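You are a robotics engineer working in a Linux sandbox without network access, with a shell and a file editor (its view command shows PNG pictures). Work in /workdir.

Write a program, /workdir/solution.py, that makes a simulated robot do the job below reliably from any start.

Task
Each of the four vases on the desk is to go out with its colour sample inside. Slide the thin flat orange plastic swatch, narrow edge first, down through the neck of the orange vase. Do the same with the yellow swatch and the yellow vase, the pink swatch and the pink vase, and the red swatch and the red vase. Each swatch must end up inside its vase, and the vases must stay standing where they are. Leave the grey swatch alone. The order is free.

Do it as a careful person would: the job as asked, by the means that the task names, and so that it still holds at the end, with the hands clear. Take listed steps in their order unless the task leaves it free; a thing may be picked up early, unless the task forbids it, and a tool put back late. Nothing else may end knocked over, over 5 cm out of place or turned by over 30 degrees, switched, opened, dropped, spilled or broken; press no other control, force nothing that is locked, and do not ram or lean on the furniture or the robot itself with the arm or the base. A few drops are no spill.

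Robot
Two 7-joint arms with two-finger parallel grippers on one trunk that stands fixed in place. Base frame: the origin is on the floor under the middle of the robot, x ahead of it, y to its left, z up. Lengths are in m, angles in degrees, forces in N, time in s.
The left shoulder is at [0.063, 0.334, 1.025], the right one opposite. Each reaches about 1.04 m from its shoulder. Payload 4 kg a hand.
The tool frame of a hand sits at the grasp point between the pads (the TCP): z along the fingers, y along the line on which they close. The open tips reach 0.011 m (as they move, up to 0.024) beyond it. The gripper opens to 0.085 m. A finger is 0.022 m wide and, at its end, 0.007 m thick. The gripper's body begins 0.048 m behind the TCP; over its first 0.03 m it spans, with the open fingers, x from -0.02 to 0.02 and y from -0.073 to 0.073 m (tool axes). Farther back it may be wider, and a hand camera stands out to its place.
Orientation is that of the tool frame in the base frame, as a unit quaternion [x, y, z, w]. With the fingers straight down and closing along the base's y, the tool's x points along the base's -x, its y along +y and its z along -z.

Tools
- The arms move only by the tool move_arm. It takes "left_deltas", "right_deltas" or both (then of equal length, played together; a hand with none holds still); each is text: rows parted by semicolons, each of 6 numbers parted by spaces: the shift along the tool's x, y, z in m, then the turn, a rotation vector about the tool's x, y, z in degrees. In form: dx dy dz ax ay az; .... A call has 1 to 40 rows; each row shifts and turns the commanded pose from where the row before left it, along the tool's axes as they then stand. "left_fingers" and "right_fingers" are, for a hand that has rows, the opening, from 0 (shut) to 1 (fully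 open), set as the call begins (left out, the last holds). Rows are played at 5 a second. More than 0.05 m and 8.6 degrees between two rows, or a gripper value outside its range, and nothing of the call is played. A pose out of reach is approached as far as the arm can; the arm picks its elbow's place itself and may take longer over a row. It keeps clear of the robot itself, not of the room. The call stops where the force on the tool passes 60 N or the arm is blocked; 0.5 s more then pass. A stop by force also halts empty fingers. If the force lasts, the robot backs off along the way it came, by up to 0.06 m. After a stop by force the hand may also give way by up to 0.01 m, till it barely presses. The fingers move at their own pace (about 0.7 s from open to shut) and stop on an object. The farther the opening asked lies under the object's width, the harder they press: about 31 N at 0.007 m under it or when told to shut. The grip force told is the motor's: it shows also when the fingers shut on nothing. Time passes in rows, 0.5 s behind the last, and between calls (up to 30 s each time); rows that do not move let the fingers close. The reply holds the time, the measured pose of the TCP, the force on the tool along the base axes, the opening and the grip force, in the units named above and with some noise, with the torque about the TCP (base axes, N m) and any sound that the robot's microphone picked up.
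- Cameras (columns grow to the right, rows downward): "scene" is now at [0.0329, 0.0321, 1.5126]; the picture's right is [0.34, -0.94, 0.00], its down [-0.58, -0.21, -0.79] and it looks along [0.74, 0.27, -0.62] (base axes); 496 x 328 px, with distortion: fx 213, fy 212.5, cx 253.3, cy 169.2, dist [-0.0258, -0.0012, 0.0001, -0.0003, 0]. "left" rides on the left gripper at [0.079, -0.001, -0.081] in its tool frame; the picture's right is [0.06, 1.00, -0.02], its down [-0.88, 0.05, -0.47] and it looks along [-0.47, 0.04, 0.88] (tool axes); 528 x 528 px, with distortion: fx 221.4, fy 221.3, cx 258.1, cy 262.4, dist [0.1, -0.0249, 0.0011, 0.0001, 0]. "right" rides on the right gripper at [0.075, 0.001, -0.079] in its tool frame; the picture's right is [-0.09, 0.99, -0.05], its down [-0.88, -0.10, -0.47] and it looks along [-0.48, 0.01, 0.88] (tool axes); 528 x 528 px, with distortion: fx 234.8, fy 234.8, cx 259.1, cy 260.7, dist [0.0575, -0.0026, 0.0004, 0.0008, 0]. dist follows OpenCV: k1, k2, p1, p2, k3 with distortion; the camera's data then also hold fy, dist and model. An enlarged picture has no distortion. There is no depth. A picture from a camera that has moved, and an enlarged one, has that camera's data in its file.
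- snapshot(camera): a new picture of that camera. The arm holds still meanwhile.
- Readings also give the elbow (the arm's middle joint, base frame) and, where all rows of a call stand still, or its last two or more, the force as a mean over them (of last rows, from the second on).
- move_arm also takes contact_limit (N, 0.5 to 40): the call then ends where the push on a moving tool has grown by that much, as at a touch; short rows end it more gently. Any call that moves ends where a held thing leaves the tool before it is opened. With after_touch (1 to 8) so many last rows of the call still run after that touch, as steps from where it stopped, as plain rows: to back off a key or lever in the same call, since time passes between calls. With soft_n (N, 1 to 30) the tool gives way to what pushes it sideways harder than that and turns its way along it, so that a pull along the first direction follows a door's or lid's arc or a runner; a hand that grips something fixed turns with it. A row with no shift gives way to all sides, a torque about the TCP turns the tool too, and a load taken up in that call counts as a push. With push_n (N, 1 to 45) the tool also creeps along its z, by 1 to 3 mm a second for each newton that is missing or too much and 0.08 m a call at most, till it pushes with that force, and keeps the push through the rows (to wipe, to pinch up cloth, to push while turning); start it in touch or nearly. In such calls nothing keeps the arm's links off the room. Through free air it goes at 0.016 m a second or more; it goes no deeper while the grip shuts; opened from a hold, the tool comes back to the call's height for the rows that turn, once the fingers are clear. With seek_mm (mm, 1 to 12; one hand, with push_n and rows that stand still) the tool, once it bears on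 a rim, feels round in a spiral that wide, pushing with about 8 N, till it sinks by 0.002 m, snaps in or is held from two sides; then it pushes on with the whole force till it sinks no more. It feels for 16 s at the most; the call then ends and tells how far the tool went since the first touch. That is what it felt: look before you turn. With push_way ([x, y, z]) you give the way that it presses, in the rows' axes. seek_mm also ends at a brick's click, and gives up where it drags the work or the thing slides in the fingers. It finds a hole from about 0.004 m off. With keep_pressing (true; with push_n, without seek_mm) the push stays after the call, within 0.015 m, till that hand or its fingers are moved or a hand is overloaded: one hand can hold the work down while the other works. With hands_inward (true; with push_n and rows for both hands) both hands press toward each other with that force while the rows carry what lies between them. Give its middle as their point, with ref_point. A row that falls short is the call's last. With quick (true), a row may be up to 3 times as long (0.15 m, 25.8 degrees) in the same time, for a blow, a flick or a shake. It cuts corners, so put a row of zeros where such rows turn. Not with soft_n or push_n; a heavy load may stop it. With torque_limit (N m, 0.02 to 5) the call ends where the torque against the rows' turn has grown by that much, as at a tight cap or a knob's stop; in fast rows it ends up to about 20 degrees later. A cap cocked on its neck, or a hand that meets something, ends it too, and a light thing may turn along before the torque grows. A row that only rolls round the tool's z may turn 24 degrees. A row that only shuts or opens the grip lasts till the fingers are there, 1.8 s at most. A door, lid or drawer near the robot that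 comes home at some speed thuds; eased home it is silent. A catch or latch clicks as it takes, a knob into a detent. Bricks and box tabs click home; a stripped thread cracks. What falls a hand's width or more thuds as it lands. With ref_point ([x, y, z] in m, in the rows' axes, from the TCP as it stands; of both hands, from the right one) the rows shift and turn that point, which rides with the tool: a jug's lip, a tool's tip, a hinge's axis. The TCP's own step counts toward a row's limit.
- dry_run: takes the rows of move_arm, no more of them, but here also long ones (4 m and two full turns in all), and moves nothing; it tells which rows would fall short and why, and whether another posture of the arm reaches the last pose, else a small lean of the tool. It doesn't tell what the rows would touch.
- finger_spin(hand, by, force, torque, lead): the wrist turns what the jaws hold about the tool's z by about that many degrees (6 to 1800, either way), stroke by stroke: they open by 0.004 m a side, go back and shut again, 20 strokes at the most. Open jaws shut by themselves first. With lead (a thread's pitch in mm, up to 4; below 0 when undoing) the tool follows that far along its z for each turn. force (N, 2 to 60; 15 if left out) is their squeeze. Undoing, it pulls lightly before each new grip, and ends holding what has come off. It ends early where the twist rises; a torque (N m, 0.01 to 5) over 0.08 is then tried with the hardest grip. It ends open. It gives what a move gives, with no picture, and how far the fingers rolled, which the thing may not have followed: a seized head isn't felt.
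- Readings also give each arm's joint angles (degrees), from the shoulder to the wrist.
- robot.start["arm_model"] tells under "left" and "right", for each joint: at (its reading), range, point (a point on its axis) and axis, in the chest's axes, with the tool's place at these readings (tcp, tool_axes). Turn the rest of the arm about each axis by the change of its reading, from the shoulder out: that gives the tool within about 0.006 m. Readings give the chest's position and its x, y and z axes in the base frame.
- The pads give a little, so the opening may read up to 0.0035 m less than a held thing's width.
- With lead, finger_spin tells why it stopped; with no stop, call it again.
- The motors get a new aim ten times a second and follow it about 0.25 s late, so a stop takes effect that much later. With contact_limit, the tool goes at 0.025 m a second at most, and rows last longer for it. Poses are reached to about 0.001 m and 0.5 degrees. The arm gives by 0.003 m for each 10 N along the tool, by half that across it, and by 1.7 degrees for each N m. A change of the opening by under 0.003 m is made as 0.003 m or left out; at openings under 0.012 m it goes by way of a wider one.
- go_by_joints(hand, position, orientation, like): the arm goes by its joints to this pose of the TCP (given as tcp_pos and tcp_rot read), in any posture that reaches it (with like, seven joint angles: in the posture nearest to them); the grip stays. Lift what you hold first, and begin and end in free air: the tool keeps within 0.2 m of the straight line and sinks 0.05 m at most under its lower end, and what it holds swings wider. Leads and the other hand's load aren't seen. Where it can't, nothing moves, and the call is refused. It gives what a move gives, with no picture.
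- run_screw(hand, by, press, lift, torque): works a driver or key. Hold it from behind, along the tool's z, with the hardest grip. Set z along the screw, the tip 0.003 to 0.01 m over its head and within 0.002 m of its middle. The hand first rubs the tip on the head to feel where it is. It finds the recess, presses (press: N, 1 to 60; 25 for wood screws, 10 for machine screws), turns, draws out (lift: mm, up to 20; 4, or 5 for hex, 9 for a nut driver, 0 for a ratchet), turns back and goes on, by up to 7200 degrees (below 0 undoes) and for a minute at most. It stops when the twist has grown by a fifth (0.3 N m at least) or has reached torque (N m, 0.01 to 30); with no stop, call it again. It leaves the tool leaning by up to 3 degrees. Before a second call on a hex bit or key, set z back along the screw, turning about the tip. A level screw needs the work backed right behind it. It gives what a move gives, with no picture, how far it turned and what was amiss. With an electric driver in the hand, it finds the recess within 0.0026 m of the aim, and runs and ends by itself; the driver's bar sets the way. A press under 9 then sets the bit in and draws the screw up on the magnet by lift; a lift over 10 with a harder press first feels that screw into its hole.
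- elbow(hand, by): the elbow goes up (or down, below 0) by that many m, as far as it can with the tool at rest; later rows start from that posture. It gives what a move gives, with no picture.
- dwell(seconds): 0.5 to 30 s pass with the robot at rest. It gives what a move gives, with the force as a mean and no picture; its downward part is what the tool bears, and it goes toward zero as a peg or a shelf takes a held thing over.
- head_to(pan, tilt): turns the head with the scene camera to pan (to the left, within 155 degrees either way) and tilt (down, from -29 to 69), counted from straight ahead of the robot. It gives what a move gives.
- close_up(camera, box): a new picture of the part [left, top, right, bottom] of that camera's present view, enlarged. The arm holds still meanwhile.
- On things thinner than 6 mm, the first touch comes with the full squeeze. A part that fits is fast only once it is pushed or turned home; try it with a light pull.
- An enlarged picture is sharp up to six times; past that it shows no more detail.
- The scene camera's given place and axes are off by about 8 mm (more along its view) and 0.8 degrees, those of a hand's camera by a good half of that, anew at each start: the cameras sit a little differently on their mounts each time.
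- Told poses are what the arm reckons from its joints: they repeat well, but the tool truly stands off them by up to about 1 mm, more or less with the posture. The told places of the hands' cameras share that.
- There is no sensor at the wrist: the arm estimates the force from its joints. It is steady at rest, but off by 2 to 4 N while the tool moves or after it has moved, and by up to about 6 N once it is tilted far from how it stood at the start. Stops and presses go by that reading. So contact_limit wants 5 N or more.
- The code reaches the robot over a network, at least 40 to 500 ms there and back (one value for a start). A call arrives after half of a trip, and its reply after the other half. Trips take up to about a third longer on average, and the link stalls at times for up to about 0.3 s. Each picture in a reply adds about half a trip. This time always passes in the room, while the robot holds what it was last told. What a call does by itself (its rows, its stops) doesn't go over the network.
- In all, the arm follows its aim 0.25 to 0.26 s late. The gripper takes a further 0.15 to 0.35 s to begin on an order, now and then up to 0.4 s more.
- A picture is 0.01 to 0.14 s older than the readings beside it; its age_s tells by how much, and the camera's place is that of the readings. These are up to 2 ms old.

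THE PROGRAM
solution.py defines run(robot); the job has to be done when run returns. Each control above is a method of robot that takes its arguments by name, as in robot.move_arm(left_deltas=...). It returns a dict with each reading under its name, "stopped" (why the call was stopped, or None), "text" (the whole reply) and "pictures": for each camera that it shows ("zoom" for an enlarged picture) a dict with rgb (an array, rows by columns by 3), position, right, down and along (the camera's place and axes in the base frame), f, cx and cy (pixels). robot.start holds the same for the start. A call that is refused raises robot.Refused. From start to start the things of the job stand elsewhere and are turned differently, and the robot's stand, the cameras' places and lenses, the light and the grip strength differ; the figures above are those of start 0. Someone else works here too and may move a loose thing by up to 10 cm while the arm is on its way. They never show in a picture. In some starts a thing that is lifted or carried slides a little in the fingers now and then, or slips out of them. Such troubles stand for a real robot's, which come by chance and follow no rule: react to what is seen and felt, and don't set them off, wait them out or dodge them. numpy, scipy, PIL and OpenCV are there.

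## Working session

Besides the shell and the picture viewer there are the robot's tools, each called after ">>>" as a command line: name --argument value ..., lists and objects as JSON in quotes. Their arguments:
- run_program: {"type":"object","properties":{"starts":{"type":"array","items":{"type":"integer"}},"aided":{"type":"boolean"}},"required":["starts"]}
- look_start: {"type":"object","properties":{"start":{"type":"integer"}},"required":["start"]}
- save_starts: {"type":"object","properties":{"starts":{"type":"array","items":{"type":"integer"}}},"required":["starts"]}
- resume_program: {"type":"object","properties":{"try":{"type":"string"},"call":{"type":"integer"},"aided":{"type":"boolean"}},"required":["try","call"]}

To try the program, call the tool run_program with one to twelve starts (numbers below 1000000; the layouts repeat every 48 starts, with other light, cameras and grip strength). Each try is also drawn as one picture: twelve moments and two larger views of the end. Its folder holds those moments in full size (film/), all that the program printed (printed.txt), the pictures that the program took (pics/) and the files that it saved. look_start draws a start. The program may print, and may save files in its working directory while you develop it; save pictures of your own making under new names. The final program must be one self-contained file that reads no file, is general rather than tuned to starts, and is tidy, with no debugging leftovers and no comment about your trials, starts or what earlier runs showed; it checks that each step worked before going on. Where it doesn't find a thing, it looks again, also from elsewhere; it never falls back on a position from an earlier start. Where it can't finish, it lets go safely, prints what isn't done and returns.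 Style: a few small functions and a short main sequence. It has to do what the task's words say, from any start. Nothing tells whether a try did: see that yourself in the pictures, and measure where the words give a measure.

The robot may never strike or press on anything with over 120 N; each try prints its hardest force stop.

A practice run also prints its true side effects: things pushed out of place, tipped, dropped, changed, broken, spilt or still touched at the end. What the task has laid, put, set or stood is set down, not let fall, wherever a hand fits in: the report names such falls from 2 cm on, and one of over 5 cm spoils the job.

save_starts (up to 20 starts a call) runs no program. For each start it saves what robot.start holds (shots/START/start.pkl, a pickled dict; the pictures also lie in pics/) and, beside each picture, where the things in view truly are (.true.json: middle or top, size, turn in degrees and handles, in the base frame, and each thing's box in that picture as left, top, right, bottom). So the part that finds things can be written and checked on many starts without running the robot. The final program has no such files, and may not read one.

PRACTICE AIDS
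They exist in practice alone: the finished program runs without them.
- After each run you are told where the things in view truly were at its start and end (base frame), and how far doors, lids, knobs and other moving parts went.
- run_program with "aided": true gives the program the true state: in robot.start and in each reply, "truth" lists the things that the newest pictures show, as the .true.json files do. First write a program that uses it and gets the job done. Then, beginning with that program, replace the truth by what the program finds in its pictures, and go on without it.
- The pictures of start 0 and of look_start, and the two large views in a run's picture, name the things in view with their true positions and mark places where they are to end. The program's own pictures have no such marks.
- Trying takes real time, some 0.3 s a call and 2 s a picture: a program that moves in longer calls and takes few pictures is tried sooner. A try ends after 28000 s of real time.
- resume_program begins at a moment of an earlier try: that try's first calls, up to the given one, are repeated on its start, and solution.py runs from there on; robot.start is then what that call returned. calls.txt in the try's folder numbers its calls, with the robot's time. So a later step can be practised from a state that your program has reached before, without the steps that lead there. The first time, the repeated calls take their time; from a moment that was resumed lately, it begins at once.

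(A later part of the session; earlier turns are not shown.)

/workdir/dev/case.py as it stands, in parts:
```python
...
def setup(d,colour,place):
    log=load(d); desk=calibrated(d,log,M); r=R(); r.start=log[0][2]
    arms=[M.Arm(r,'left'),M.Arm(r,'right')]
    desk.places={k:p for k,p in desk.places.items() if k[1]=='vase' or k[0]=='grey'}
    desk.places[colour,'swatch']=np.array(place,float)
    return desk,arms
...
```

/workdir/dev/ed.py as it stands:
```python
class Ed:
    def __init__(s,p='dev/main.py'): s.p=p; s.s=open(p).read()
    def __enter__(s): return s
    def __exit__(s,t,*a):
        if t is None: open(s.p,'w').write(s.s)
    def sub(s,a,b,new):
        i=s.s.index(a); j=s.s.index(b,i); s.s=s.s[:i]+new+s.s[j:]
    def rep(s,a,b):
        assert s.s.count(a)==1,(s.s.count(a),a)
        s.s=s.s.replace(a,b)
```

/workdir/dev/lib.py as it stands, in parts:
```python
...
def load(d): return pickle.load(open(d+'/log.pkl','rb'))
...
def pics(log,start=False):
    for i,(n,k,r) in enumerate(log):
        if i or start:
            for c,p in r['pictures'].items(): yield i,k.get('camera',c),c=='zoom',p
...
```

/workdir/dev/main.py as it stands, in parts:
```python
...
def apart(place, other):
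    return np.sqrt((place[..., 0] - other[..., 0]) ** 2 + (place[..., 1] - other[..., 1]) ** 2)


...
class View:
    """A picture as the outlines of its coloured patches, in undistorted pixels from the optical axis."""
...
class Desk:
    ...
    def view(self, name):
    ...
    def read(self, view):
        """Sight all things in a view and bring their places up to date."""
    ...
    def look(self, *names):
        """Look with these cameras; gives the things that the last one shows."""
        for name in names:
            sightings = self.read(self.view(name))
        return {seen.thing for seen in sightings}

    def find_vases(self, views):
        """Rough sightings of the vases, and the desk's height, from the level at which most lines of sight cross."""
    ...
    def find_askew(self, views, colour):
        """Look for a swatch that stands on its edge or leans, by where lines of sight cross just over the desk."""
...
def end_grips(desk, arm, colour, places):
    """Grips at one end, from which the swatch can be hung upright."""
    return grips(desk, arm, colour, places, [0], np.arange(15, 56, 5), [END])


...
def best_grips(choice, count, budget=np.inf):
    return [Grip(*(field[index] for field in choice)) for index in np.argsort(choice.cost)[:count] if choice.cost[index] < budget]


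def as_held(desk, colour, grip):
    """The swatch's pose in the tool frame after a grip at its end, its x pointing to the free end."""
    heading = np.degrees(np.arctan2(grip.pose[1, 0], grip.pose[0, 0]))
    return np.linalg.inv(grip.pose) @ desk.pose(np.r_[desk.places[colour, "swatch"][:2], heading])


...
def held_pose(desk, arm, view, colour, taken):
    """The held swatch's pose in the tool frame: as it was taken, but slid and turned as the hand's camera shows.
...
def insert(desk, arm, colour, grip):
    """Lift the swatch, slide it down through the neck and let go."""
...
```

View /tmp/m.png

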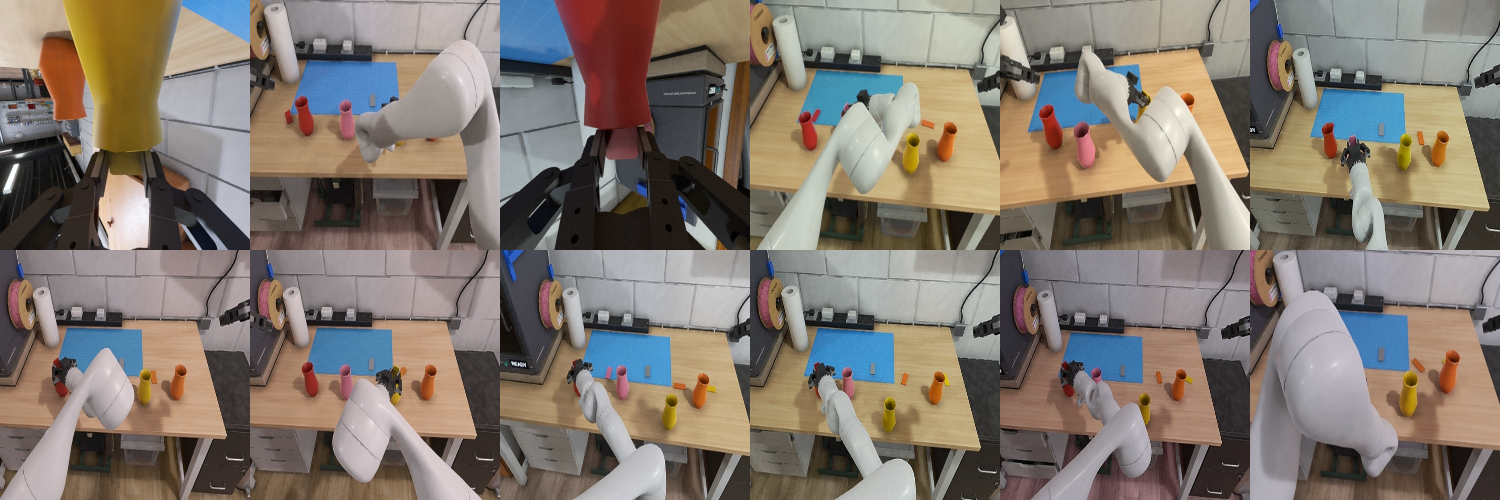

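```bash
cd /workdir && export OMP_NUM_THREADS=1 && PYTHONPATH=dev python - <<'E'
from ed import Ed
with Ed() as e:
    e.sub('''        """Look with these cameras; gives''',"    def find_vases(",'''        """Look with these cameras; gives the things that they show."""
        return {seen.thing for name in names for seen in self.read(self.view(name))}

''')
    e.rep('''    for _ in range(3):
        _, over_mouth''','''    for last_try in (False, False, True):
        _, over_mouth''')
    e.rep('''        desk.look("scene", arm.hand)
        if entered and apart(''','''        in_sight = vase in desk.look("scene", arm.hand)
        if entered and (in_sight or last_try) and apart(''')
E
python - <<'E'
import sys; sys.path.insert(0,'dev')
from case import *
import warnings; warnings.simplefilter('error')
desk,arms=setup('runs/019_start64','red',(0.85,0.3,0))
log=load('runs/019_start64'); pic=dict([p for i,c,z,p in pics(log) if c=='left'][3])
for rgb in (np.zeros_like(pic['rgb']),np.full_like(pic['rgb'],255),np.random.default_rng(0).integers(0,255,pic['rgb'].shape).astype(np.uint8),np.full_like(pic['rgb'],(200,30,30))):
    pic['rgb']=rgb; v=M.View(desk.cameras['left'],pic)
    g=M.best_grips(M.end_grips(desk,arms[0],'red',desk.places['red','swatch']),1)[0]; t=M.as_held(desk,'red',g)
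    print(np.allclose(M.held_pose(desk,arms[0],v,'red',t),t),desk.read(v),desk.find_askew([v,v],'red'))
print(desk.find_vases([v,v,v]))
E
awk 'length>130' dev/main.py | wc -l; awk 'length>120' dev/main.py | wc -l; python -m pyflakes dev/main.py 2>&1 | head
```

```text
True [] None
True [] None
True [] None
True [] None
[]
2
22
python3.13: No module named pyflakesException ignored in: <_io.FileIO name='runs/019_start64/log.pkl' mode='rb' closefd=True>
Traceback (most recent call last):
  File "/workdir/dev/lib.py", line 3, in load
    def load(d): return pickle.load(open(d+'/log.pkl','rb'))
ResourceWarning: unclosed file <_io.BufferedReader name='runs/019_start64/log.pkl'>
Exception ignored in: <_io.FileIO name='runs/019_start64/desk.pkl' mode='rb' closefd=True>
Traceback (most recent call last):
  File "/workdir/dev/lib.py", line 30, in calibrated
    s=pickle.load(open(f,'rb')); desk=M.Desk(None)
ResourceWarning: unclosed file <_io.BufferedReader name='runs/019_start64/desk.pkl'>
Exception ignored in: <_io.FileIO name='runs/019_start64/log.pkl' mode='rb' closefd=True>
Traceback (most recent call last):
  File "/workdir/dev/lib.py", line 3, in load
    def load(d): return pickle.load(open(d+'/log.pkl','rb'))
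ResourceWarning: unclosed file <_io.BufferedReader name='runs/019_start64/log.pkl'>
```

```bash
cd /workdir && sed -n '566,860p' dev/main.py
```

```text
    def set_jaws(self, opening):
        self.follow(self.pose, **{f"{self.hand}_fingers": float(min(opening / FULL_OPENING, 1))})


# ---------------------------------------------------------------- planning

def clearance(desk, arm, poses, opening, ignore=(), held=None):
    """The least room round hand, forearm and held swatch (given in the tool frame), for each pose."""
    aloft = position(poses)[..., 2] > desk.rim_z() + 0.07  # where the jaws may be opened wide for the camera
    fingers, finger_radii = finger_balls(np.where(aloft, FULL_OPENING, opening))
    body = transform(poses, BODY_BALLS[:, :3])
    balls = [(transform(poses, fingers), finger_radii), (body, BODY_BALLS[:, 3]),
             (np.linspace(*arm.links(poses), 6, axis=-2), np.full(6, FOREARM_RADIUS))]
    if held is not None:
        spine = vector(np.linspace(-1, 1, 3) * (LENGTH - WIDTH) / 2 * desk.scale, 0, 0)
        balls.append((transform(poses @ held, spine), np.full(3, 0.6 * WIDTH * desk.scale)))
    centres, radii = np.concatenate([b[0] for b in balls], -2), np.concatenate([b[1] for b in balls])
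    x, y, z = np.moveaxis(centres, -1, 0)
    gaps = [arm.side * y + 0.25, *(np.maximum(near - x, right - y) for near, right in desk.keep_out)]
    girth = desk.scale * np.interp((z - desk.z) / desk.scale, *np.transpose(VASE_RINGS[1::2]))
    for thing, place in desk.places.items():
        if thing in ignore:
            continue
        if thing[1] == "vase":
            gaps.append(np.hypot(np.maximum(apart(centres, place) - girth, 0), np.maximum(z - desk.rim_z(), 0)))
        else:
            gaps.append(3 * desk.off_swatch(place, centres) - 2 * radii + 0.005)  # a swatch may be passed more closely
    return np.minimum((np.min(gaps, 0) - radii).min(-1), (body[..., 2] - BODY_BALLS[:, 3]).min(-1) - desk.z)


def shortfall(values, least, ample):
    """0 where the values are ample all along a path, 1 where one is the least allowed, and inf under that."""
    lack = np.maximum(ample - values.min(-1), 0) / (ample - least)
    return np.where(lack > 1, np.inf, lack ** 2)


def path_cost(desk, arm, paths, opening, ignore=(), held=None):
    """Grows as a path passes close to things, stretches the arm, straightens the wrist or nears a joint's end."""
    spare = arm.upper + arm.fore - np.linalg.norm(arm.links(paths)[1] - arm.shoulder, axis=-1)
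    joints = np.unwrap(arm.joints(paths), period=360, axis=-2)
    cost = 3 * (shortfall(spare, 0.004, 0.02) + shortfall(joints[..., 5], 5, 22)
                + shortfall((arm.limits - abs(joints)).min(-1), 6, 20) + shortfall(-abs(joints).max(-1), -165, -115))
    possible = np.isfinite(cost)
    room = clearance(desk, arm, paths[possible], np.broadcast_to(opening, cost.shape)[possible, None], ignore, held)
    cost[possible] += 12 * (shortfall(room, 0, 0.03) + shortfall(room, 0, 0.01))
    return cost


def descents(desk, arm, poses):
    """Straight paths from above the vases down to the poses."""
    return np.linspace(arm.raised(poses, desk.rim_z() + 0.08), poses, 7, axis=-3)


def on_tips(heading, tilt, opening, roll=0):
    """The leaning tool with the middle of its fingertips' lowest edge at the origin."""
    tool = leaning(heading, tilt, roll)
    x, y = np.moveaxis(np.sign(tool[..., 2, :2].round(6)), -1, 0)
    return tool @ shift(vector(x * PAD_WIDTH / 2, y * (opening / 2 + TIP_THICKNESS), -tip_reach(opening)))


def repeat_cost(desk, poses):
    return sum(3 * (np.linalg.norm((poses - tried) * [1, 1, 1, 10], axis=(-2, -1)) < 0.3) for tried in desk.tried)


def grips(desk, arm, colour, places, skews, tilts, offsets):
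    """Ways to pinch a swatch with the pads' lower corners on the desk, with their costs.

    The hand leans by a tilt toward the swatch's length turned by a skew; the pads close at an offset
    (a share of the length) from the middle. At a skew of 90 degrees they close on the two ends.
    """
    end, skew, tilt, offset = grid((0, 180), skews, tilts, offsets)
    on_edge = abs(offset) < np.interp(abs(skew), (0, 40), (0.35, 0.05))
    end, skew, tilt, offset = end[on_edge], skew[on_edge], tilt[on_edge], offset[on_edge]
    slant = np.radians(abs(skew) % 90)
    width = desk.scale * np.where(skew == 90, LENGTH, WIDTH)
    needed = width / np.cos(slant) + PAD_WIDTH * np.tan(slant)
    opening = np.minimum(needed + 0.016, FULL_OPENING)
    spot = desk.pose(places)[..., None, :, :] @ turn("Z", end) @ shift(vector(offset * LENGTH * desk.scale, 0, 0))
    spot = spot @ turn("Z", skew) @ shift(vector(-THICKNESS * np.sign(tilt), 0, 0))
    poses = spot @ on_tips(0, tilt, width)
    pads_on_mat = desk.off_mat(transform(spot, vector(0, np.outer(opening / 2 + 0.008, (-1, 1)), 0))) < 0.004
    on_mat = desk.off_mat(places[..., None, :]) < -0.004
    uneven = (pads_on_mat[..., 0] != pads_on_mat[..., 1]) & ~on_mat
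    touching = shift(vector(0, 0, -closing_sink(poses, opening, width))) @ poses
    cost = (path_cost(desk, arm, descents(desk, arm, touching), opening, [(colour, "swatch")])
            + 8 * shortfall((opening - needed)[:, None], 0.003, 0.016) + 8 * uneven + repeat_cost(desk, poses)
            + ((tilt - 30) / 25) ** 2 + abs(offset) + (10 + 20 * on_mat) * slant ** 2)
    return Grip(poses, opening, width, cost)


def end_grips(desk, arm, colour, places):
    """Grips at one end, from which the swatch can be hung upright."""
    return grips(desk, arm, colour, places, [0], np.arange(15, 56, 5), [END])


def shifting_grips(desk, arm, colour, place):
    return grips(desk, arm, colour, place, (*range(-50, 51, 10), 90), np.arange(-24, 55, 3), np.linspace(-0.32, 0.32, 5))


def best_grips(choice, count, budget=np.inf):
    return [Grip(*(field[index] for field in choice)) for index in np.argsort(choice.cost)[:count] if choice.cost[index] < budget]


def as_held(desk, colour, grip):
    """The swatch's pose in the tool frame after a grip at its end, its x pointing to the free end."""
    heading = np.degrees(np.arctan2(grip.pose[1, 0], grip.pose[0, 0]))
    return np.linalg.inv(grip.pose) @ desk.pose(np.r_[desk.places[colour, "swatch"][:2], heading])


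def entries(desk, arm, colour, held):
    """Ways into the vase from all round, with their costs.

    Each begins over the vase, with the hand steep enough for its camera to see all of it, turns the
    swatch upright in front of the mouth, and lowers it till the fingers near the rim.
    """
    from_lower_end = np.linalg.inv(held @ shift(desk.swatch_size() * [0.5, 0, 0.5]))
    fingers, radii = finger_balls(WIDTH * desk.scale)
    lowest = (transform(from_lower_end, fingers)[:, 0] + radii).max() + 0.004
    slant = min(90, 40 + np.degrees(np.arcsin(held[2, 0])))
    aside, height, pitch = np.transpose([(0.01, 0.05, slant), (0, 0.01, 90), (0, lowest / 2, 90), (0, lowest, 90)])
    mouth = shift(np.r_[desk.places[colour, "vase"][:2], desk.rim_z()]) @ turn("Z", np.arange(0, 360, 15)[:, None])
    paths = mouth @ shift(vector(aside, 0, height)) @ turn("Y", pitch) @ from_lower_end
    return paths, path_cost(desk, arm, paths, WIDTH * desk.scale + 0.012, [(colour, "vase")])


def handy_places(desk, arm, colour):
    """Free places near a swatch, off the mat's edge, where it could be gripped at its end; with their costs."""
    x, y, yaw = grid(np.arange(-0.21, 0.13, 0.03), np.arange(-0.21, 0.22, 0.03), np.arange(-50, 51, 25))
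    places = vector(x, y, yaw) + desk.places[colour, "swatch"] * [1, 1, 0]
    free = ((outside(desk.top, places[:, :2]) < 0.01) & (abs(desk.off_mat(places)) > 0.55 * LENGTH * desk.scale)
            & (apart(places[:, None], desk.others((colour, "swatch"))).min(1) > 1.15 * LENGTH * desk.scale))
    if not free.any():
        raise Setback("there is no free place to shift the swatch to")
    return places[free], end_grips(desk, arm, colour, places[free]).cost.min(-1) + 8 * np.hypot(x, y)[free]


def plan_shift(desk, arm, colour, grip, places, costs):
    """The cost and the path of the best way, low or over the vases, to take the swatch to one of the places."""
    best, bias = grid(np.argsort(costs)[:150], (-25, 25))
    start, places = desk.places[colour, "swatch"], places[best]
    held = np.linalg.inv(grip.pose) @ desk.pose(start)
    turns = wrap(places[:, 2] - start[2] - bias, 180) + bias  # about a quarter turn may go either way round
    stages = np.linspace(start, np.column_stack([places[:, :2], start[2] + turns]), 7, axis=1)
    on_desk = desk.pose(stages) @ np.linalg.inv(held)
    low = shift(0.015 * UP) @ on_desk
    up, down = descents(desk, arm, low[:, 0])[:, ::-1], descents(desk, arm, low[:, -1])
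    high = np.concatenate([up, arm.raised(low[:, 2:-1:2], position(up)[0, -1, 2]), down], 1)
    landing = path_cost(desk, arm, descents(desk, arm, on_desk[:, -1]), grip.opening, [(colour, "swatch")])
    costs = costs[best] + abs(turns) / 90 + landing
    options = [zip(costs + extra + path_cost(desk, arm, paths[:, 1:], grip.width, desk.all("swatch"), held), paths)
               for paths, extra in ((low, 0), (high, 5))]
    return min(itertools.chain(*options), key=lambda option: option[0])


def nearer_arm(arms, place):
    return min(arms, key=lambda arm: apart(arm.shoulder, place))


def insertions(desk, arms, colour):
    swatch = (colour, "swatch")
    for arm in arms:
        for grip in best_grips(end_grips(desk, arm, colour, desk.places[swatch]), 5):
            held = as_held(desk, colour, grip)
            if clearance(desk, arm, descents(desk, arm, grip.pose), grip.width, desk.all("swatch"), held).min() > -0.003:
                yield Plan(grip.cost + entries(desk, arm, colour, held)[1].min(), arm, grip, insert)


def shifts(desk, arms, colour, budget=np.inf):
    nearer, handy = nearer_arm(arms, desk.places[colour, "vase"]), None
    for arm in arms:
        for grip in best_grips(shifting_grips(desk, arm, colour, desk.places[colour, "swatch"]), 12, budget - 4):
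            handy = handy or handy_places(desk, nearer, colour)
            cost = 3 + grip.cost + plan_shift(desk, arm, colour, grip, *handy)[0] / 3
            yield Plan(cost, arm, grip, partial(shift_swatch, handy_for=nearer))
            if cost < grip.cost + 4:
                break


def plan_stroke(desk, arm, colour, stroke):
    """The best way to hold the shut fingers for a stroke; one that presses down needs the pads' edges."""
    heading, tilt, roll = grid(np.arange(-120, 121, 15), np.arange(5, 51, 5), range(0, 360, 180 if stroke.press > 0 else 45))
    tracks = shift(stroke.start + np.outer((0, 0.5, 1), stroke.way)) @ on_tips(heading, tilt, 0, roll)[:, None]
    costs = path_cost(desk, arm, tracks[:, 2:], 0, [(colour, "swatch")]) / 2 + ((tilt - 25) / 25) ** 2 + abs(wrap(roll)) / 90
    best = np.argsort(costs)[:60]
    paths = descents(desk, arm, tracks[best]).reshape(len(best), -1, 4, 4)
    costs = costs[best] + path_cost(desk, arm, paths, 0, [(colour, "swatch")]) / 2 + repeat_cost(desk, tracks[best, 0])
    grip = Grip(tracks[best[np.argmin(costs)], 0], 0, 0, costs.min())
    return Plan(stroke.doubt + grip.cost, arm, grip, partial(slide_swatch, stroke=stroke))


def nudges(desk, arms, colour):
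    """Strokes just over the desk and across a swatch that stands or leans, to lay it flat."""
    pose = desk.pose(desk.places[colour, "swatch"])
    for arm, angle, aside in itertools.product(arms, (50, 90, 130, 230, 270, 310), (-0.02, 0, 0.02)):
        start, end = transform(pose @ turn("Z", angle), vector((-0.04, 0.01), aside, 0))
        yield plan_stroke(desk, arm, colour, Stroke(start, end - start, -0.012, 100 * abs(aside) + abs(angle % 180 - 90) / 20))


def drags(desk, place):
    """Strokes on top of a swatch. It may cling to the desk more than to the fingers, on the mat above all."""
    tops = transform(desk.pose(place), desk.swatch_size() * vector([0, -0.36, -0.36, 0.36, 0.36], [0, -0.25, 0.25, -0.25, 0.25], 1))
    clinging = 12 * ((desk.off_mat(tops) < 0).any() + desk.tries_near(place)) ** 2
    for angle, distance, top in itertools.product(range(0, 360, 45), (0.03, 0.06), tops):
        way = distance * turn("Z", place[2] + angle)[:3, 0]
        yield Stroke(top, way, 0.003, clinging + 60 * apart(top, place)), place + way


def pushes(desk, place):
    """Strokes against an edge of a swatch; off the edge's middle they also turn it."""
    length, width, _ = desk.swatch_size()
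    edges = [(0, 0), (180, 0), *itertools.product((90, 270), (0, -0.33, 0.33))]
    for (angle, aside), distance in itertools.product(edges, (0.018, 0.033, 0.05)):
        pose, contact = desk.pose(place) @ turn("Z", angle), vector(-(width if angle % 180 else length) / 2, aside * length, 0)
        swing = np.degrees(-contact[1] * distance / ((0.3 * length) ** 2 + contact @ contact))
        goal = position(pose @ shift(contact + (distance, 0, 0)) @ turn("Z", swing) @ shift(-contact))
        start, end = transform(pose, contact + vector((-0.014, distance - 0.007), 0, 0))
        uneven = (desk.off_mat(place) < 0) != (desk.off_mat(start) < 0.004)
        yield Stroke(start, end - start, 0, 1 + 8 * uneven + abs(swing) / 10), np.r_[goal[:2], place[2] + swing]


def next_slides(desk, arms, colour, slide):
    """The slide, continued by each stroke that an arm can make and that drives the swatch into nothing."""
    others = position(desk.pose(desk.others((colour, "swatch"))))
    for stroke, goal in [*pushes(desk, slide.place), *(() if slide.first else drags(desk, slide.place))]:
        gaps = desk.off_swatch(np.linspace(slide.place, goal, 5), others)
        if (gaps > np.minimum(0.035 * desk.scale, gaps[0] - 0.002)).all():
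            plan = min((plan_stroke(desk, arm, colour, stroke) for arm in arms), key=lambda plan: plan.cost)
            blocked = 0 < desk.off_mat(slide.place) and desk.off_mat(goal) < min(0.03, desk.off_mat(slide.place))
            if np.isfinite(plan.cost):
                yield Slide(slide.cost + 3 + plan.cost + 8 * blocked, goal, gaps[-1].min(), slide.first or plan)


def outlook(desk, arms, colour, slide, budget):
    """What it costs to take up the swatch after a slide; where it can't be done, the less room the more."""
    after = copy.copy(desk)
    after.places = {**desk.places, (colour, "swatch"): slide.place}
    plans = [*insertions(after, arms, colour), *shifts(after, arms, colour, budget)]
    return min([max(100 - 500 * slide.room, 55), *(plan.cost for plan in plans)])


def slides(desk, arms, colour):
    """The first strokes of slides that take a swatch to where it is easier to grip."""
    place = desk.places[colour, "swatch"]
    frontier, visited, best = [Slide(2 + 2 * desk.tries_near(place), place, 0, None)], [], np.inf
    while frontier and len(visited) < 16:
        slide = frontier.pop()
        if slide.cost + 8 < best and not any(alike(desk.pose(slide.place), pose, 0.012, 15) for pose in visited):
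            visited.append(desk.pose(slide.place))
            for longer in sorted(next_slides(desk, arms, colour, slide), key=lambda slide: slide.cost):
                plan = longer.first._replace(cost=longer.cost + outlook(desk, arms, colour, longer, best - longer.cost))
                best = min(best, plan.cost)
                frontier.append(longer)
                yield plan
            frontier.sort(key=lambda slide: 500 * min(slide.room, 0.09) - slide.cost)


def make_plan(desk, arms, colour):
    """The best next thing to do with a swatch: insert it if that is easy, else make it easier."""
    plans = [Plan(np.inf, None, None, None)]
    kinds = [(nudges, 1000)] if colour in desk.askew else [(insertions, 6), (shifts, 9), (slides, 1000)]
    for options, good_enough in kinds:
        plans += options(desk, arms, colour)
        best = min(plans, key=lambda plan: plan.cost)
        if best.cost < good_enough:
            return best
    raise Setback("the swatch can't be reached where it lies")


# ---------------------------------------------------------------- steps

def travel(desk, arm, goals, costs=0, held=None):
    """Swing to the goal that costs least with the way to it, arching over what is in the way; gives its index."""
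    sweeps = arm.sweeps(goals)
    arches = np.array([[0], [0.06], [0.14]])
    rise = arches[..., None] * np.sqrt(1 - np.linspace(-1, 1, sweeps.shape[1]) ** 2)
    routes = arm.raised(sweeps, position(sweeps)[..., 2] + rise)[:, :, 1:]
    room = clearance(desk, arm, routes, arm.reading("grip_width"), held=held)
    costs = costs + 10 * arches + 12 * shortfall(room, 0, 0.045) + abs(arm.joints(goals) - arm.joints(arm.pose)).sum(-1) / 150
    if held is not None:  # should the swatch slip out, it is to land on the desk and not in a vase
        track = position(routes @ held)[..., :2]
        costs += outside(desk.top, track).max(-1).clip(0) / 0.015
        costs += sum(12 * shortfall(apart(track, desk.places[vase]), 0, 0.07) for vase in desk.all("vase"))
    if np.isinf(costs.min()):
        raise Setback("the arm has no clear way")
    arch, index = np.unravel_index(np.argmin(costs), costs.shape)
    arm.move(*routes[arch, index, :-1], goals[index])
    return index


def park(desk, *arms):
    for arm in arms:
        if not alike(arm.pose, arm.home, 0.01, 3):
            travel(desk, arm, arm.home[None])
            arm.unwind()
```

```bash
cd /workdir && wc -l dev/main.py && sed -n 1,400p dev/main.py
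```

```text
1105 dev/main.py
"""Slide each colour swatch, narrow edge first, into the vase of its colour.

Vases and swatches are found by fitting their shapes to coloured outlines. A swatch is pinched by its
long edges at one end with the hand leaning, turned to hang upright, lowered through the neck and let
go. One that can't be pinched like that where it lies is first shifted to a place where it can.
Poses are 4x4 matrices in the base frame; lengths are in m and angles in degrees.
"""
import copy
import itertools
from collections import namedtuple
from contextlib import suppress
from functools import partial

import cv2
import numpy as np
from scipy import ndimage
from scipy.optimize import least_squares
from scipy.spatial.transform import Rotation

COLOURS = ("pink", "red", "orange", "yellow")
# Where the colours lie in the plane of (red - green, green - blue) / brightness, with the desk's wood as white.
TINTS = {"pink": ((0.06, -0.2), (0.2, -0.08), (0.38, -0.08), (0.5, -0.45), (0.08, -0.5)),
         "red": ((0.3, -0.19), (0.27, 0), (0.32, 0.16), (0.65, 0.26), (1, 0.2), (1, -0.3), (0.5, -0.27)),
         "orange": ((0.19, -0.08), (0.31, -0.08), (0.9, 0), (0.35, 0.7), (0.22, 0.25)),
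         "yellow": ((-0.12, 0.12), (0, 0.14), (0.12, 0.28), (0.33, 0.7), (0.1, 1), (-0.15, 1)),
         "grey": ((-0.04, -0.13), (-0.16, -0.08), (-0.22, -0.3), (-0.04, -0.32)),
         "blue": ((-0.35, -0.15), (-0.12, -0.38), (-0.25, -0.8), (-0.75, -0.3))}
LEAST_BRIGHTNESS = {"grey": 0.4, "blue": 0.8}
REDNESS = {"red": (0.4, 2), "orange": (-2, 0.4)}  # of a patch as a whole: single pixels of these two look alike

# Shapes at unit scale; the scale itself is measured.
VASE_HEIGHT = 0.13
VASE_RINGS = ((0, 0.028), (0.032, 0.0385), (0.101, 0.0252), (VASE_HEIGHT, 0.0306))  # height, radius
LENGTH, WIDTH, THICKNESS, ROUNDING = 0.07, 0.03, 0.004, 0.005
TALL_THINGS = np.array([(-0.17, 0.19), (0.16, 0.01)])  # where printer and paper roll begin, from the mat's near left corner

FULL_OPENING = 0.085
PAD_WIDTH, TIP_THICKNESS = 0.022, 0.007
HAND_CAMERA = np.array([0.079, 0, -0.08])
# Balls that cover a finger: x, y at shut jaws, share of the jaw's travel, z from the tip, radius.
FINGER_BALLS = np.array([(-0.0075, 0.0035, 1, -0.0035, 0.005), (0.0075, 0.0035, 1, -0.0035, 0.005),
                         (0, 0.005, 1, -0.018, 0.012), (0, 0.007, 1, -0.03, 0.013), (0, 0.014, 1, -0.05, 0.022),
                         (0, 0.032, 0.5, -0.072, 0.022), (0, 0.046, 0.15, -0.092, 0.022)])
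# Balls that cover the rest of the hand, with its camera and the wrist: x, y, z, radius.
BODY_BALLS = np.array([(0, 0, -0.07, 0.033), *((0, 0, z, 0.041) for z in np.linspace(-0.1, -0.25, 7)),
                       (0, 0, -0.28, 0.052), (0, 0, -0.31, 0.06), (-0.03, 0, -0.093, 0.022), (-0.03, 0, -0.11, 0.022),
                       (0.08, 0, -0.096, 0.028), *((0.058, y, -0.148, 0.025) for y in (-0.03, 0, 0.03))])
FOREARM_RADIUS = 0.055
UP = np.array([0.0, 0.0, 1.0])
END = -0.28  # where a swatch is pinched for its vase: a share of its length, from its middle
SEARCH_OFFSETS = np.array([(0, 0), (-0.08, 0.15), (-0.08, -0.15)])
ROUNDS, GRIPS_IN_A_ROW = 4, 4

Grip = namedtuple("Grip", "pose opening width cost")
Stroke = namedtuple("Stroke", "start way press doubt")
Slide = namedtuple("Slide", "cost place room first")
Plan = namedtuple("Plan", "cost arm grip action")
Sighting = namedtuple("Sighting", "view thing place outline share")
Crossing = namedtuple("Crossing", "middle error patches")


class Setback(Exception):
    """A step did not work out."""


# ---------------------------------------------------------------- geometry

def unit(vectors):
    return vectors / np.linalg.norm(vectors, axis=-1, keepdims=True)


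def wrap(angles, period=360):
    return (angles + period / 2) % period - period / 2


def apart(place, other):
    return np.sqrt((place[..., 0] - other[..., 0]) ** 2 + (place[..., 1] - other[..., 1]) ** 2)


def vector(*parts):
    return np.stack(np.broadcast_arrays(*parts), -1).astype(float)


def grid(*values):
    return [axis.ravel() for axis in np.meshgrid(*values, indexing="ij")]


def shift(offsets):
    poses = np.tile(np.eye(4), (*np.shape(offsets)[:-1], 1, 1))
    poses[..., :3, 3] = offsets
    return poses


def turn(axes, *angles):
    angles = vector(*angles)
    poses = shift(np.zeros((*angles.shape[:-1], 3)))
    poses.reshape(-1, 4, 4)[:, :3, :3] = Rotation.from_euler(axes, angles.reshape(-1, len(axes)), True).as_matrix()
    return poses


def position(poses):
    return poses[..., :3, 3]


def transform(poses, points):
    return points @ np.swapaxes(poses[..., :3, :3], -1, -2) + position(poses)[..., None, :]


def difference(pose, other):
    """The shift (base axes) and the rotation vector (own axes) that lead from one pose to the other."""
    return position(other) - position(pose), Rotation.from_matrix(pose[:3, :3].T @ other[:3, :3]).as_rotvec(True)


def alike(pose, other, distance, angle):
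    offset, rotation = difference(pose, other)
    return np.linalg.norm(offset) < distance and np.linalg.norm(rotation) < angle


def euler(rotations):
    """The turns about z, y and z that make up the rotations."""
    (_, _, xz), (_, _, yz), (zx, zy, zz) = np.moveaxis(rotations, (-2, -1), (0, 1))
    return np.degrees(vector(np.arctan2(yz, xz), np.arccos(zz.clip(-1, 1)), np.arctan2(zy, -zx)))


def leaning(heading, tilt, roll=0):
    """The tool pointing down and `tilt` toward `heading`, its camera on that side unless it is rolled."""
    return turn("ZYZ", heading, 180 - tilt, 180 + roll)


def tip_reach(opening):
    """How far the fingertips reach beyond the TCP: they swing on an arc as the jaws close."""
    return np.sqrt(0.0572 ** 2 - (opening / 2 - 0.0052) ** 2) - 0.0328


def closing_sink(poses, opening, width):
    """How far the fingertips sink as the jaws close from an opening to a width."""
    return (tip_reach(opening) - tip_reach(width)) * poses[..., 2, 2]


def finger_balls(opening):
    """Centres (tool frame) and radii of the balls of both fingers."""
    x, y, travel, z, radii = np.repeat(FINGER_BALLS, 2, 0).T
    opening = np.asarray(opening)[..., None]
    return vector(x, (y + travel * opening / 2) * np.resize([1, -1], len(x)), z + tip_reach(opening)), radii


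def hull(corners):
    return corners[cv2.convexHull(corners.astype(np.float32), returnPoints=False)[:, 0]]


def outside(corners, points):
    """How far points in a plane lie outside the convex hull of the corners (below 0: inside)."""
    corners = hull(corners)
    normals = unit((np.roll(corners, -1, 0) - corners)[:, ::-1] * [1, -1])
    return (points @ normals.T - (corners * normals).sum(1)).max(-1)


def convex_parts(kind):
    """Corners of the convex parts of a nine-sided vase or of a swatch, about the middle of its foot."""
    if kind == "vase":
        angles = np.radians(np.arange(0, 360, 40))
        rings = [vector(radius * np.cos(angles), radius * np.sin(angles), z) for z, radius in VASE_RINGS]
        return [np.vstack(rings[:-1]), np.vstack(rings[-2:])]
    end, side, z, angles = grid((-1, 1), (-1, 1), (0, THICKNESS), np.radians((0, 45, 90)))
    return [vector(end * (LENGTH / 2 - ROUNDING * (1 - np.cos(angles))),
                   side * (WIDTH / 2 - ROUNDING * (1 - np.sin(angles))), z)]


SHAPES = {kind: convex_parts(kind) for kind in ("vase", "swatch")}


# ---------------------------------------------------------------- seeing

class Camera:
    """What has been learnt about a camera: how it is off on its mount, and how it renders the desk's wood."""

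    def __init__(self):
        self.mount_error = np.zeros(6)
        self.wood = np.array([180.0, 150.0, 120.0])

    def balance(self, rgb):
        hue, saturation, value = cv2.split(cv2.cvtColor(rgb, cv2.COLOR_RGB2HSV))
        wood = (hue < 35) & (saturation > 40) & (saturation < 150) & (value > 70)
        if wood.mean() > 0.1:
            self.wood = np.median(rgb[wood & (value >= np.median(value[wood]))], 0)
        return cv2.GaussianBlur(rgb / self.wood, (0, 0), 0.7)


class View:
    """A picture as the outlines of its coloured patches, in undistorted pixels from the optical axis."""

    def __init__(self, camera, picture):
        self.camera, self.f, self.origin = camera, picture["f"], np.array(picture["position"])
        self.axes = np.column_stack([picture["right"], picture["down"], picture["along"]])
        lens = np.array([[self.f, 0, picture["cx"]], [0, picture.get("fy", self.f), picture["cy"]], [0, 0, 1]])
        distortion = np.array(picture.get("dist", np.zeros(5)), float)
        red, green, blue = cv2.split(camera.balance(picture["rgb"]))
        brightness = np.max([red, green, blue], 0) + 0.05
        chroma = (red - green) + 1j * (green - blue)
        tints = vector(chroma.real, chroma.imag) / brightness[..., None]
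        self.outlines, self.doubtful = {}, {}
        for colour, corners in TINTS.items():
            mask = (outside(np.array(corners), tints) < 0) & (brightness > LEAST_BRIGHTNESS.get(colour, 0))
            patches, count = ndimage.label(ndimage.binary_opening(mask, np.ones((3, 3))))
            redness = ndimage.mean(tints @ (1, -1), patches, np.arange(count) + 1)
            least, most = REDNESS.get(colour, (-2, 2))
            excess = np.r_[np.inf, np.maximum(least - redness, redness - most)][patches]
            for outlines, mask in ((self.outlines, excess < 0), (self.doubtful, (0 <= excess) & (excess < 0.12))):
                outlines[colour] = [cv2.undistortPoints(edge[:, None], lens, distortion)[:, 0] * self.f
                                    for edge in self.trace(mask, chroma) if len(edge) > 24]

    @staticmethod
    def trace(mask, chroma):
        """The edge of each patch, to a fraction of a pixel, but not where it only fades or the picture ends."""
        steps = np.linspace(-3, 3, 13)[:, None, None]
        for contour in cv2.findContours(mask.astype(np.uint8), cv2.RETR_LIST, cv2.CHAIN_APPROX_NONE)[0]:
            if cv2.contourArea(contour, oriented=True) < -50:
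                edge = contour[:, 0].astype(float)
                outward = unit(ndimage.gaussian_filter1d(edge, 2, 0, order=1, mode="wrap")[:, ::-1] * [-1, 1] + 1e-9)
                across = ndimage.map_coordinates(chroma, (edge + steps * outward).T[::-1], order=1, mode="nearest")
                filled = ((across - across[:, -1:]) / (across[:, :1] - across[:, -1:] + 1e-9)).real.clip(0, 1)
                clear = ((edge > 2) & (edge < np.array(mask.shape[::-1]) - 3)).all(1)
                sharp = abs(across[:, 0] - across[:, -1]) > 0.25 * abs(across[:, 0])
                yield (edge + outward * (filled.sum(1, keepdims=True) / 2 - 3))[clear & sharp]

    def pose(self):
        pose = shift(self.origin + self.axes @ self.camera.mount_error[:3])
        pose[:3, :3] = self.axes @ cv2.Rodrigues(self.camera.mount_error[3:])[0]
        return pose

    def project(self, points):
        local = transform(np.linalg.inv(self.pose()), points)
        return self.f * local[:, :2] / np.maximum(local[:, 2:], 0.01)

    def rays(self, pixels):
        return unit(vector(*pixels.T, self.f) @ self.pose()[:3, :3].T)

    def on_level(self, pixels, z):
        """Where the rays through the pixels come down to the height z."""
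        origin, rays = position(self.pose()), self.rays(pixels)
        return origin[:2] + rays[:, :2] * (z - origin[2]) / np.minimum(rays[:, 2:], -0.05)

    def footprint(self, outline, z):
        """The place and the length of a patch, if it lay flat at the height z."""
        _, sides, yaw = cv2.minAreaRect(self.on_level(outline, z).astype(np.float32))
        return np.r_[self.on_level(outline.mean(0, keepdims=True), z)[0], yaw + 90 * (sides[0] < sides[1])], max(sides)

    def misfit(self, parts, pixels):
        """How far the pixels lie outside the picture of a shape."""
        return np.min([outside(self.project(part), pixels) for part in parts], 0)

    def fit(self, shape, guess, spread, outline):
        """Fit shape(values) to an outline: the values, the pixels on its edge, and the share of the edge seen."""
        sparse = outline[::1 + len(outline) // 120]
        values = guess
        for slack in (4, 1):
            values = least_squares(lambda v: np.r_[self.misfit(shape(v), sparse), (v - guess) / spread], values,
                                   x_scale=spread, loss="cauchy", f_scale=slack, ftol=1e-3, max_nfev=25).x
        corners = np.vstack(shape(values))
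        tolerance = 1 + 0.001 * self.f / np.linalg.norm(corners.mean(0) - self.origin)
        pixels = outline[abs(self.misfit(shape(values), outline)) < tolerance]
        edge = hull(self.project(corners))
        return values, pixels, len(pixels) / abs(edge - np.roll(edge, 1, 0)).max(1).sum()


def crossings(patches, least, most):
    """Where two (view, outline) patches may show one thing of a size in this range, and how far their rays miss."""
    for pair in itertools.combinations(patches, 2):
        origins = np.array([position(view.pose()) for view, _ in pair])
        rays = np.array([view.rays(outline.mean(0)) for view, outline in pair])
        ranges = np.linalg.lstsq(rays.T * [1, -1], origins[1] - origins[0], rcond=None)[0]
        points = origins + ranges[:, None] * rays
        sizes = [np.sqrt(cv2.contourArea(hull(outline).astype(np.float32))) * distance * ray @ view.axes[:, 2] / view.f
                 for (view, outline), distance, ray in zip(pair, ranges, rays)]
        if least < min(sizes) and max(sizes) < most and in_workspace(points[0]) and 0.5 < points[0, 2] < 1.1:
            yield Crossing(points.mean(0), np.linalg.norm(points[0] - points[1]), pair)


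def in_workspace(place):
    return 0.3 < place[0] < 1.1 and abs(place[1]) < 0.75


class Desk:
    """What the cameras have shown. A thing is (colour, kind); its place is x, y and its turn."""

    def __init__(self, robot):
        self.robot = robot
        self.cameras = {name: Camera() for name in ("scene", "left", "right")}
        self.z, self.scale = 0.0, 1.0
        self.places = {}
        self.surveyed = False
        self.done = set()  # colours whose swatch was let go in its vase's neck, and then not seen on the desk
        self.sought = None  # the swatch that is being searched for
        self.askew = set()  # colours whose swatch is on the desk but does not lie flat
        self.tried = []  # poses of the grips tried so far
        self.mat = self.top = None  # points that span the mat, and the part of the top known to be there
        self.keep_out = []  # near right corners of the zones where tall things stand, left of the mat

    def pose(self, places):
        x, y, yaw = np.moveaxis(places, -1, 0)
        return shift(vector(x, y, self.z)) @ turn("Z", yaw)

    def shape(self, kind, pose):
        return [transform(pose, part * self.scale) for part in SHAPES[kind]]

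    def body(self, thing):
        return self.shape(thing[1], self.pose(self.places[thing]))

    def rim_z(self):
        return self.z + VASE_HEIGHT * self.scale

    def swatch_size(self):
        return self.scale * np.array([LENGTH, WIDTH, THICKNESS])

    def off_swatch(self, places, points):
        """How far points are from a swatch that lies at these places."""
        local = transform(np.linalg.inv(self.pose(places)), points)
        return np.linalg.norm((abs(local) - self.swatch_size() * [0.5, 0.5, 1]).clip(0), axis=-1)

    def off_mat(self, points):
        return np.full(points.shape[:-1], np.inf) if self.mat is None else outside(self.mat, points[..., :2])

    def all(self, kind):
        return [thing for thing in self.places if thing[1] == kind]

    def others(self, thing):
        return np.array([place for other, place in self.places.items() if other != thing])

    def tries_near(self, place):
        return sum(apart(position(tried), place) < 0.06 for tried in self.tried)

    def view(self, name):
        if name != "scene":
            return View(self.cameras[name], self.robot.snapshot(camera=name)["pictures"][name])
        whole = self.robot.start["pictures"]["scene"]
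        middle = np.array(whole["rgb"].shape[1::-1]) / 2
        half = middle * min(1, 0.68 * whole["f"] / middle[0])
        box = [int(side) for side in (*(middle - half), *(middle + half))]
        return View(self.cameras[name], self.robot.close_up(camera=name, box=box)["pictures"]["zoom"])

    def trust(self, thing, place):
        """What speaks for a thing being at this place, on the scale of a seen share of its edge."""
        if not in_workspace(place) or any(other != thing and other[1] == thing[1] and apart(place, there) < 0.02
                                          for other, there in self.places.items()):
            return -np.inf
        if thing in self.places:
            return np.interp(apart(place, self.places[thing]), (0.01, 0.03, 0.12, 0.2), (0.3, 0, 0, -1 if self.surveyed else -0.3))
        return 0 if self.top is None or outside(self.top, place[:2]) < 0.1 else -0.3

    def outlines(self, view, thing):
        """The outlines in a view that may belong to a thing; of doubtful colour, only where it is expected or sought."""
        colour, kind = thing
        outlines = view.outlines[colour] + [
            outline for outline in view.doubtful[colour]
            if (view.misfit(self.body(thing), outline.mean(0)) < 0 if thing in self.places else thing == self.sought)]
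        for vase in self.all("vase") if kind == "swatch" else ():
            outlines = [outline[view.misfit(self.body(vase), outline) > 2.5] for outline in outlines]
        return [outline for outline in outlines if len(outline) >= 24]

    def locate(self, view, thing):
        """The best sighting of a vase that stands or a swatch that lies flat on the desk, or None."""
        colour, kind = thing
        best, best_score = None, 0.8 if colour == "grey" else 0.65
        least, most = (0.05, np.inf) if kind == "vase" else (0.035, 0.13)
        for outline in self.outlines(view, thing):
            rough, length = view.footprint(outline, self.z + np.vstack(SHAPES[kind])[:, 2].mean() * self.scale)
            if not (in_workspace(rough) and least < length < most):
                continue
            guesses = [rough]
            if thing in self.places and apart(rough, self.places[thing]) < length:
                guesses.insert(0, self.places[thing])
            for guess in guesses:
                place, pixels, share = view.fit(lambda at: self.shape(kind, self.pose(at)), guess, (0.1, 0.1, 200), outline)
                if share + self.trust(thing, place) > best_score:
                    best, best_score = Sighting(view, thing, place, pixels, share), share + self.trust(thing, place)
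                if len(pixels) > 0.8 * len(outline):
                    break
        return best

    def is_news(self, seen):
        """Whether a sighting fits the place known so far worse than the view's own errors explain."""
        if seen.thing not in self.places:
            return True
        misfits = seen.view.misfit(self.body(seen.thing), seen.outline)
        return np.sqrt(np.mean(misfits ** 2)) * seen.share > 0.9

    def read(self, view):
        """Sight all things in a view and bring their places up to date."""
        things = [(colour, "vase") for colour in COLOURS]
        if view.camera is not self.cameras["scene"]:
            things += sorted(((colour, "swatch") for colour in (*COLOURS, "grey") if colour not in self.done),
                             key=lambda thing: thing not in self.places)
        sightings = []
        for seen in filter(None, (self.locate(view, thing) for thing in things)):
            if self.is_news(seen):
                self.places[seen.thing] = seen.place
            sightings.append(seen)
        return sightings

    def look(self, *names):
```

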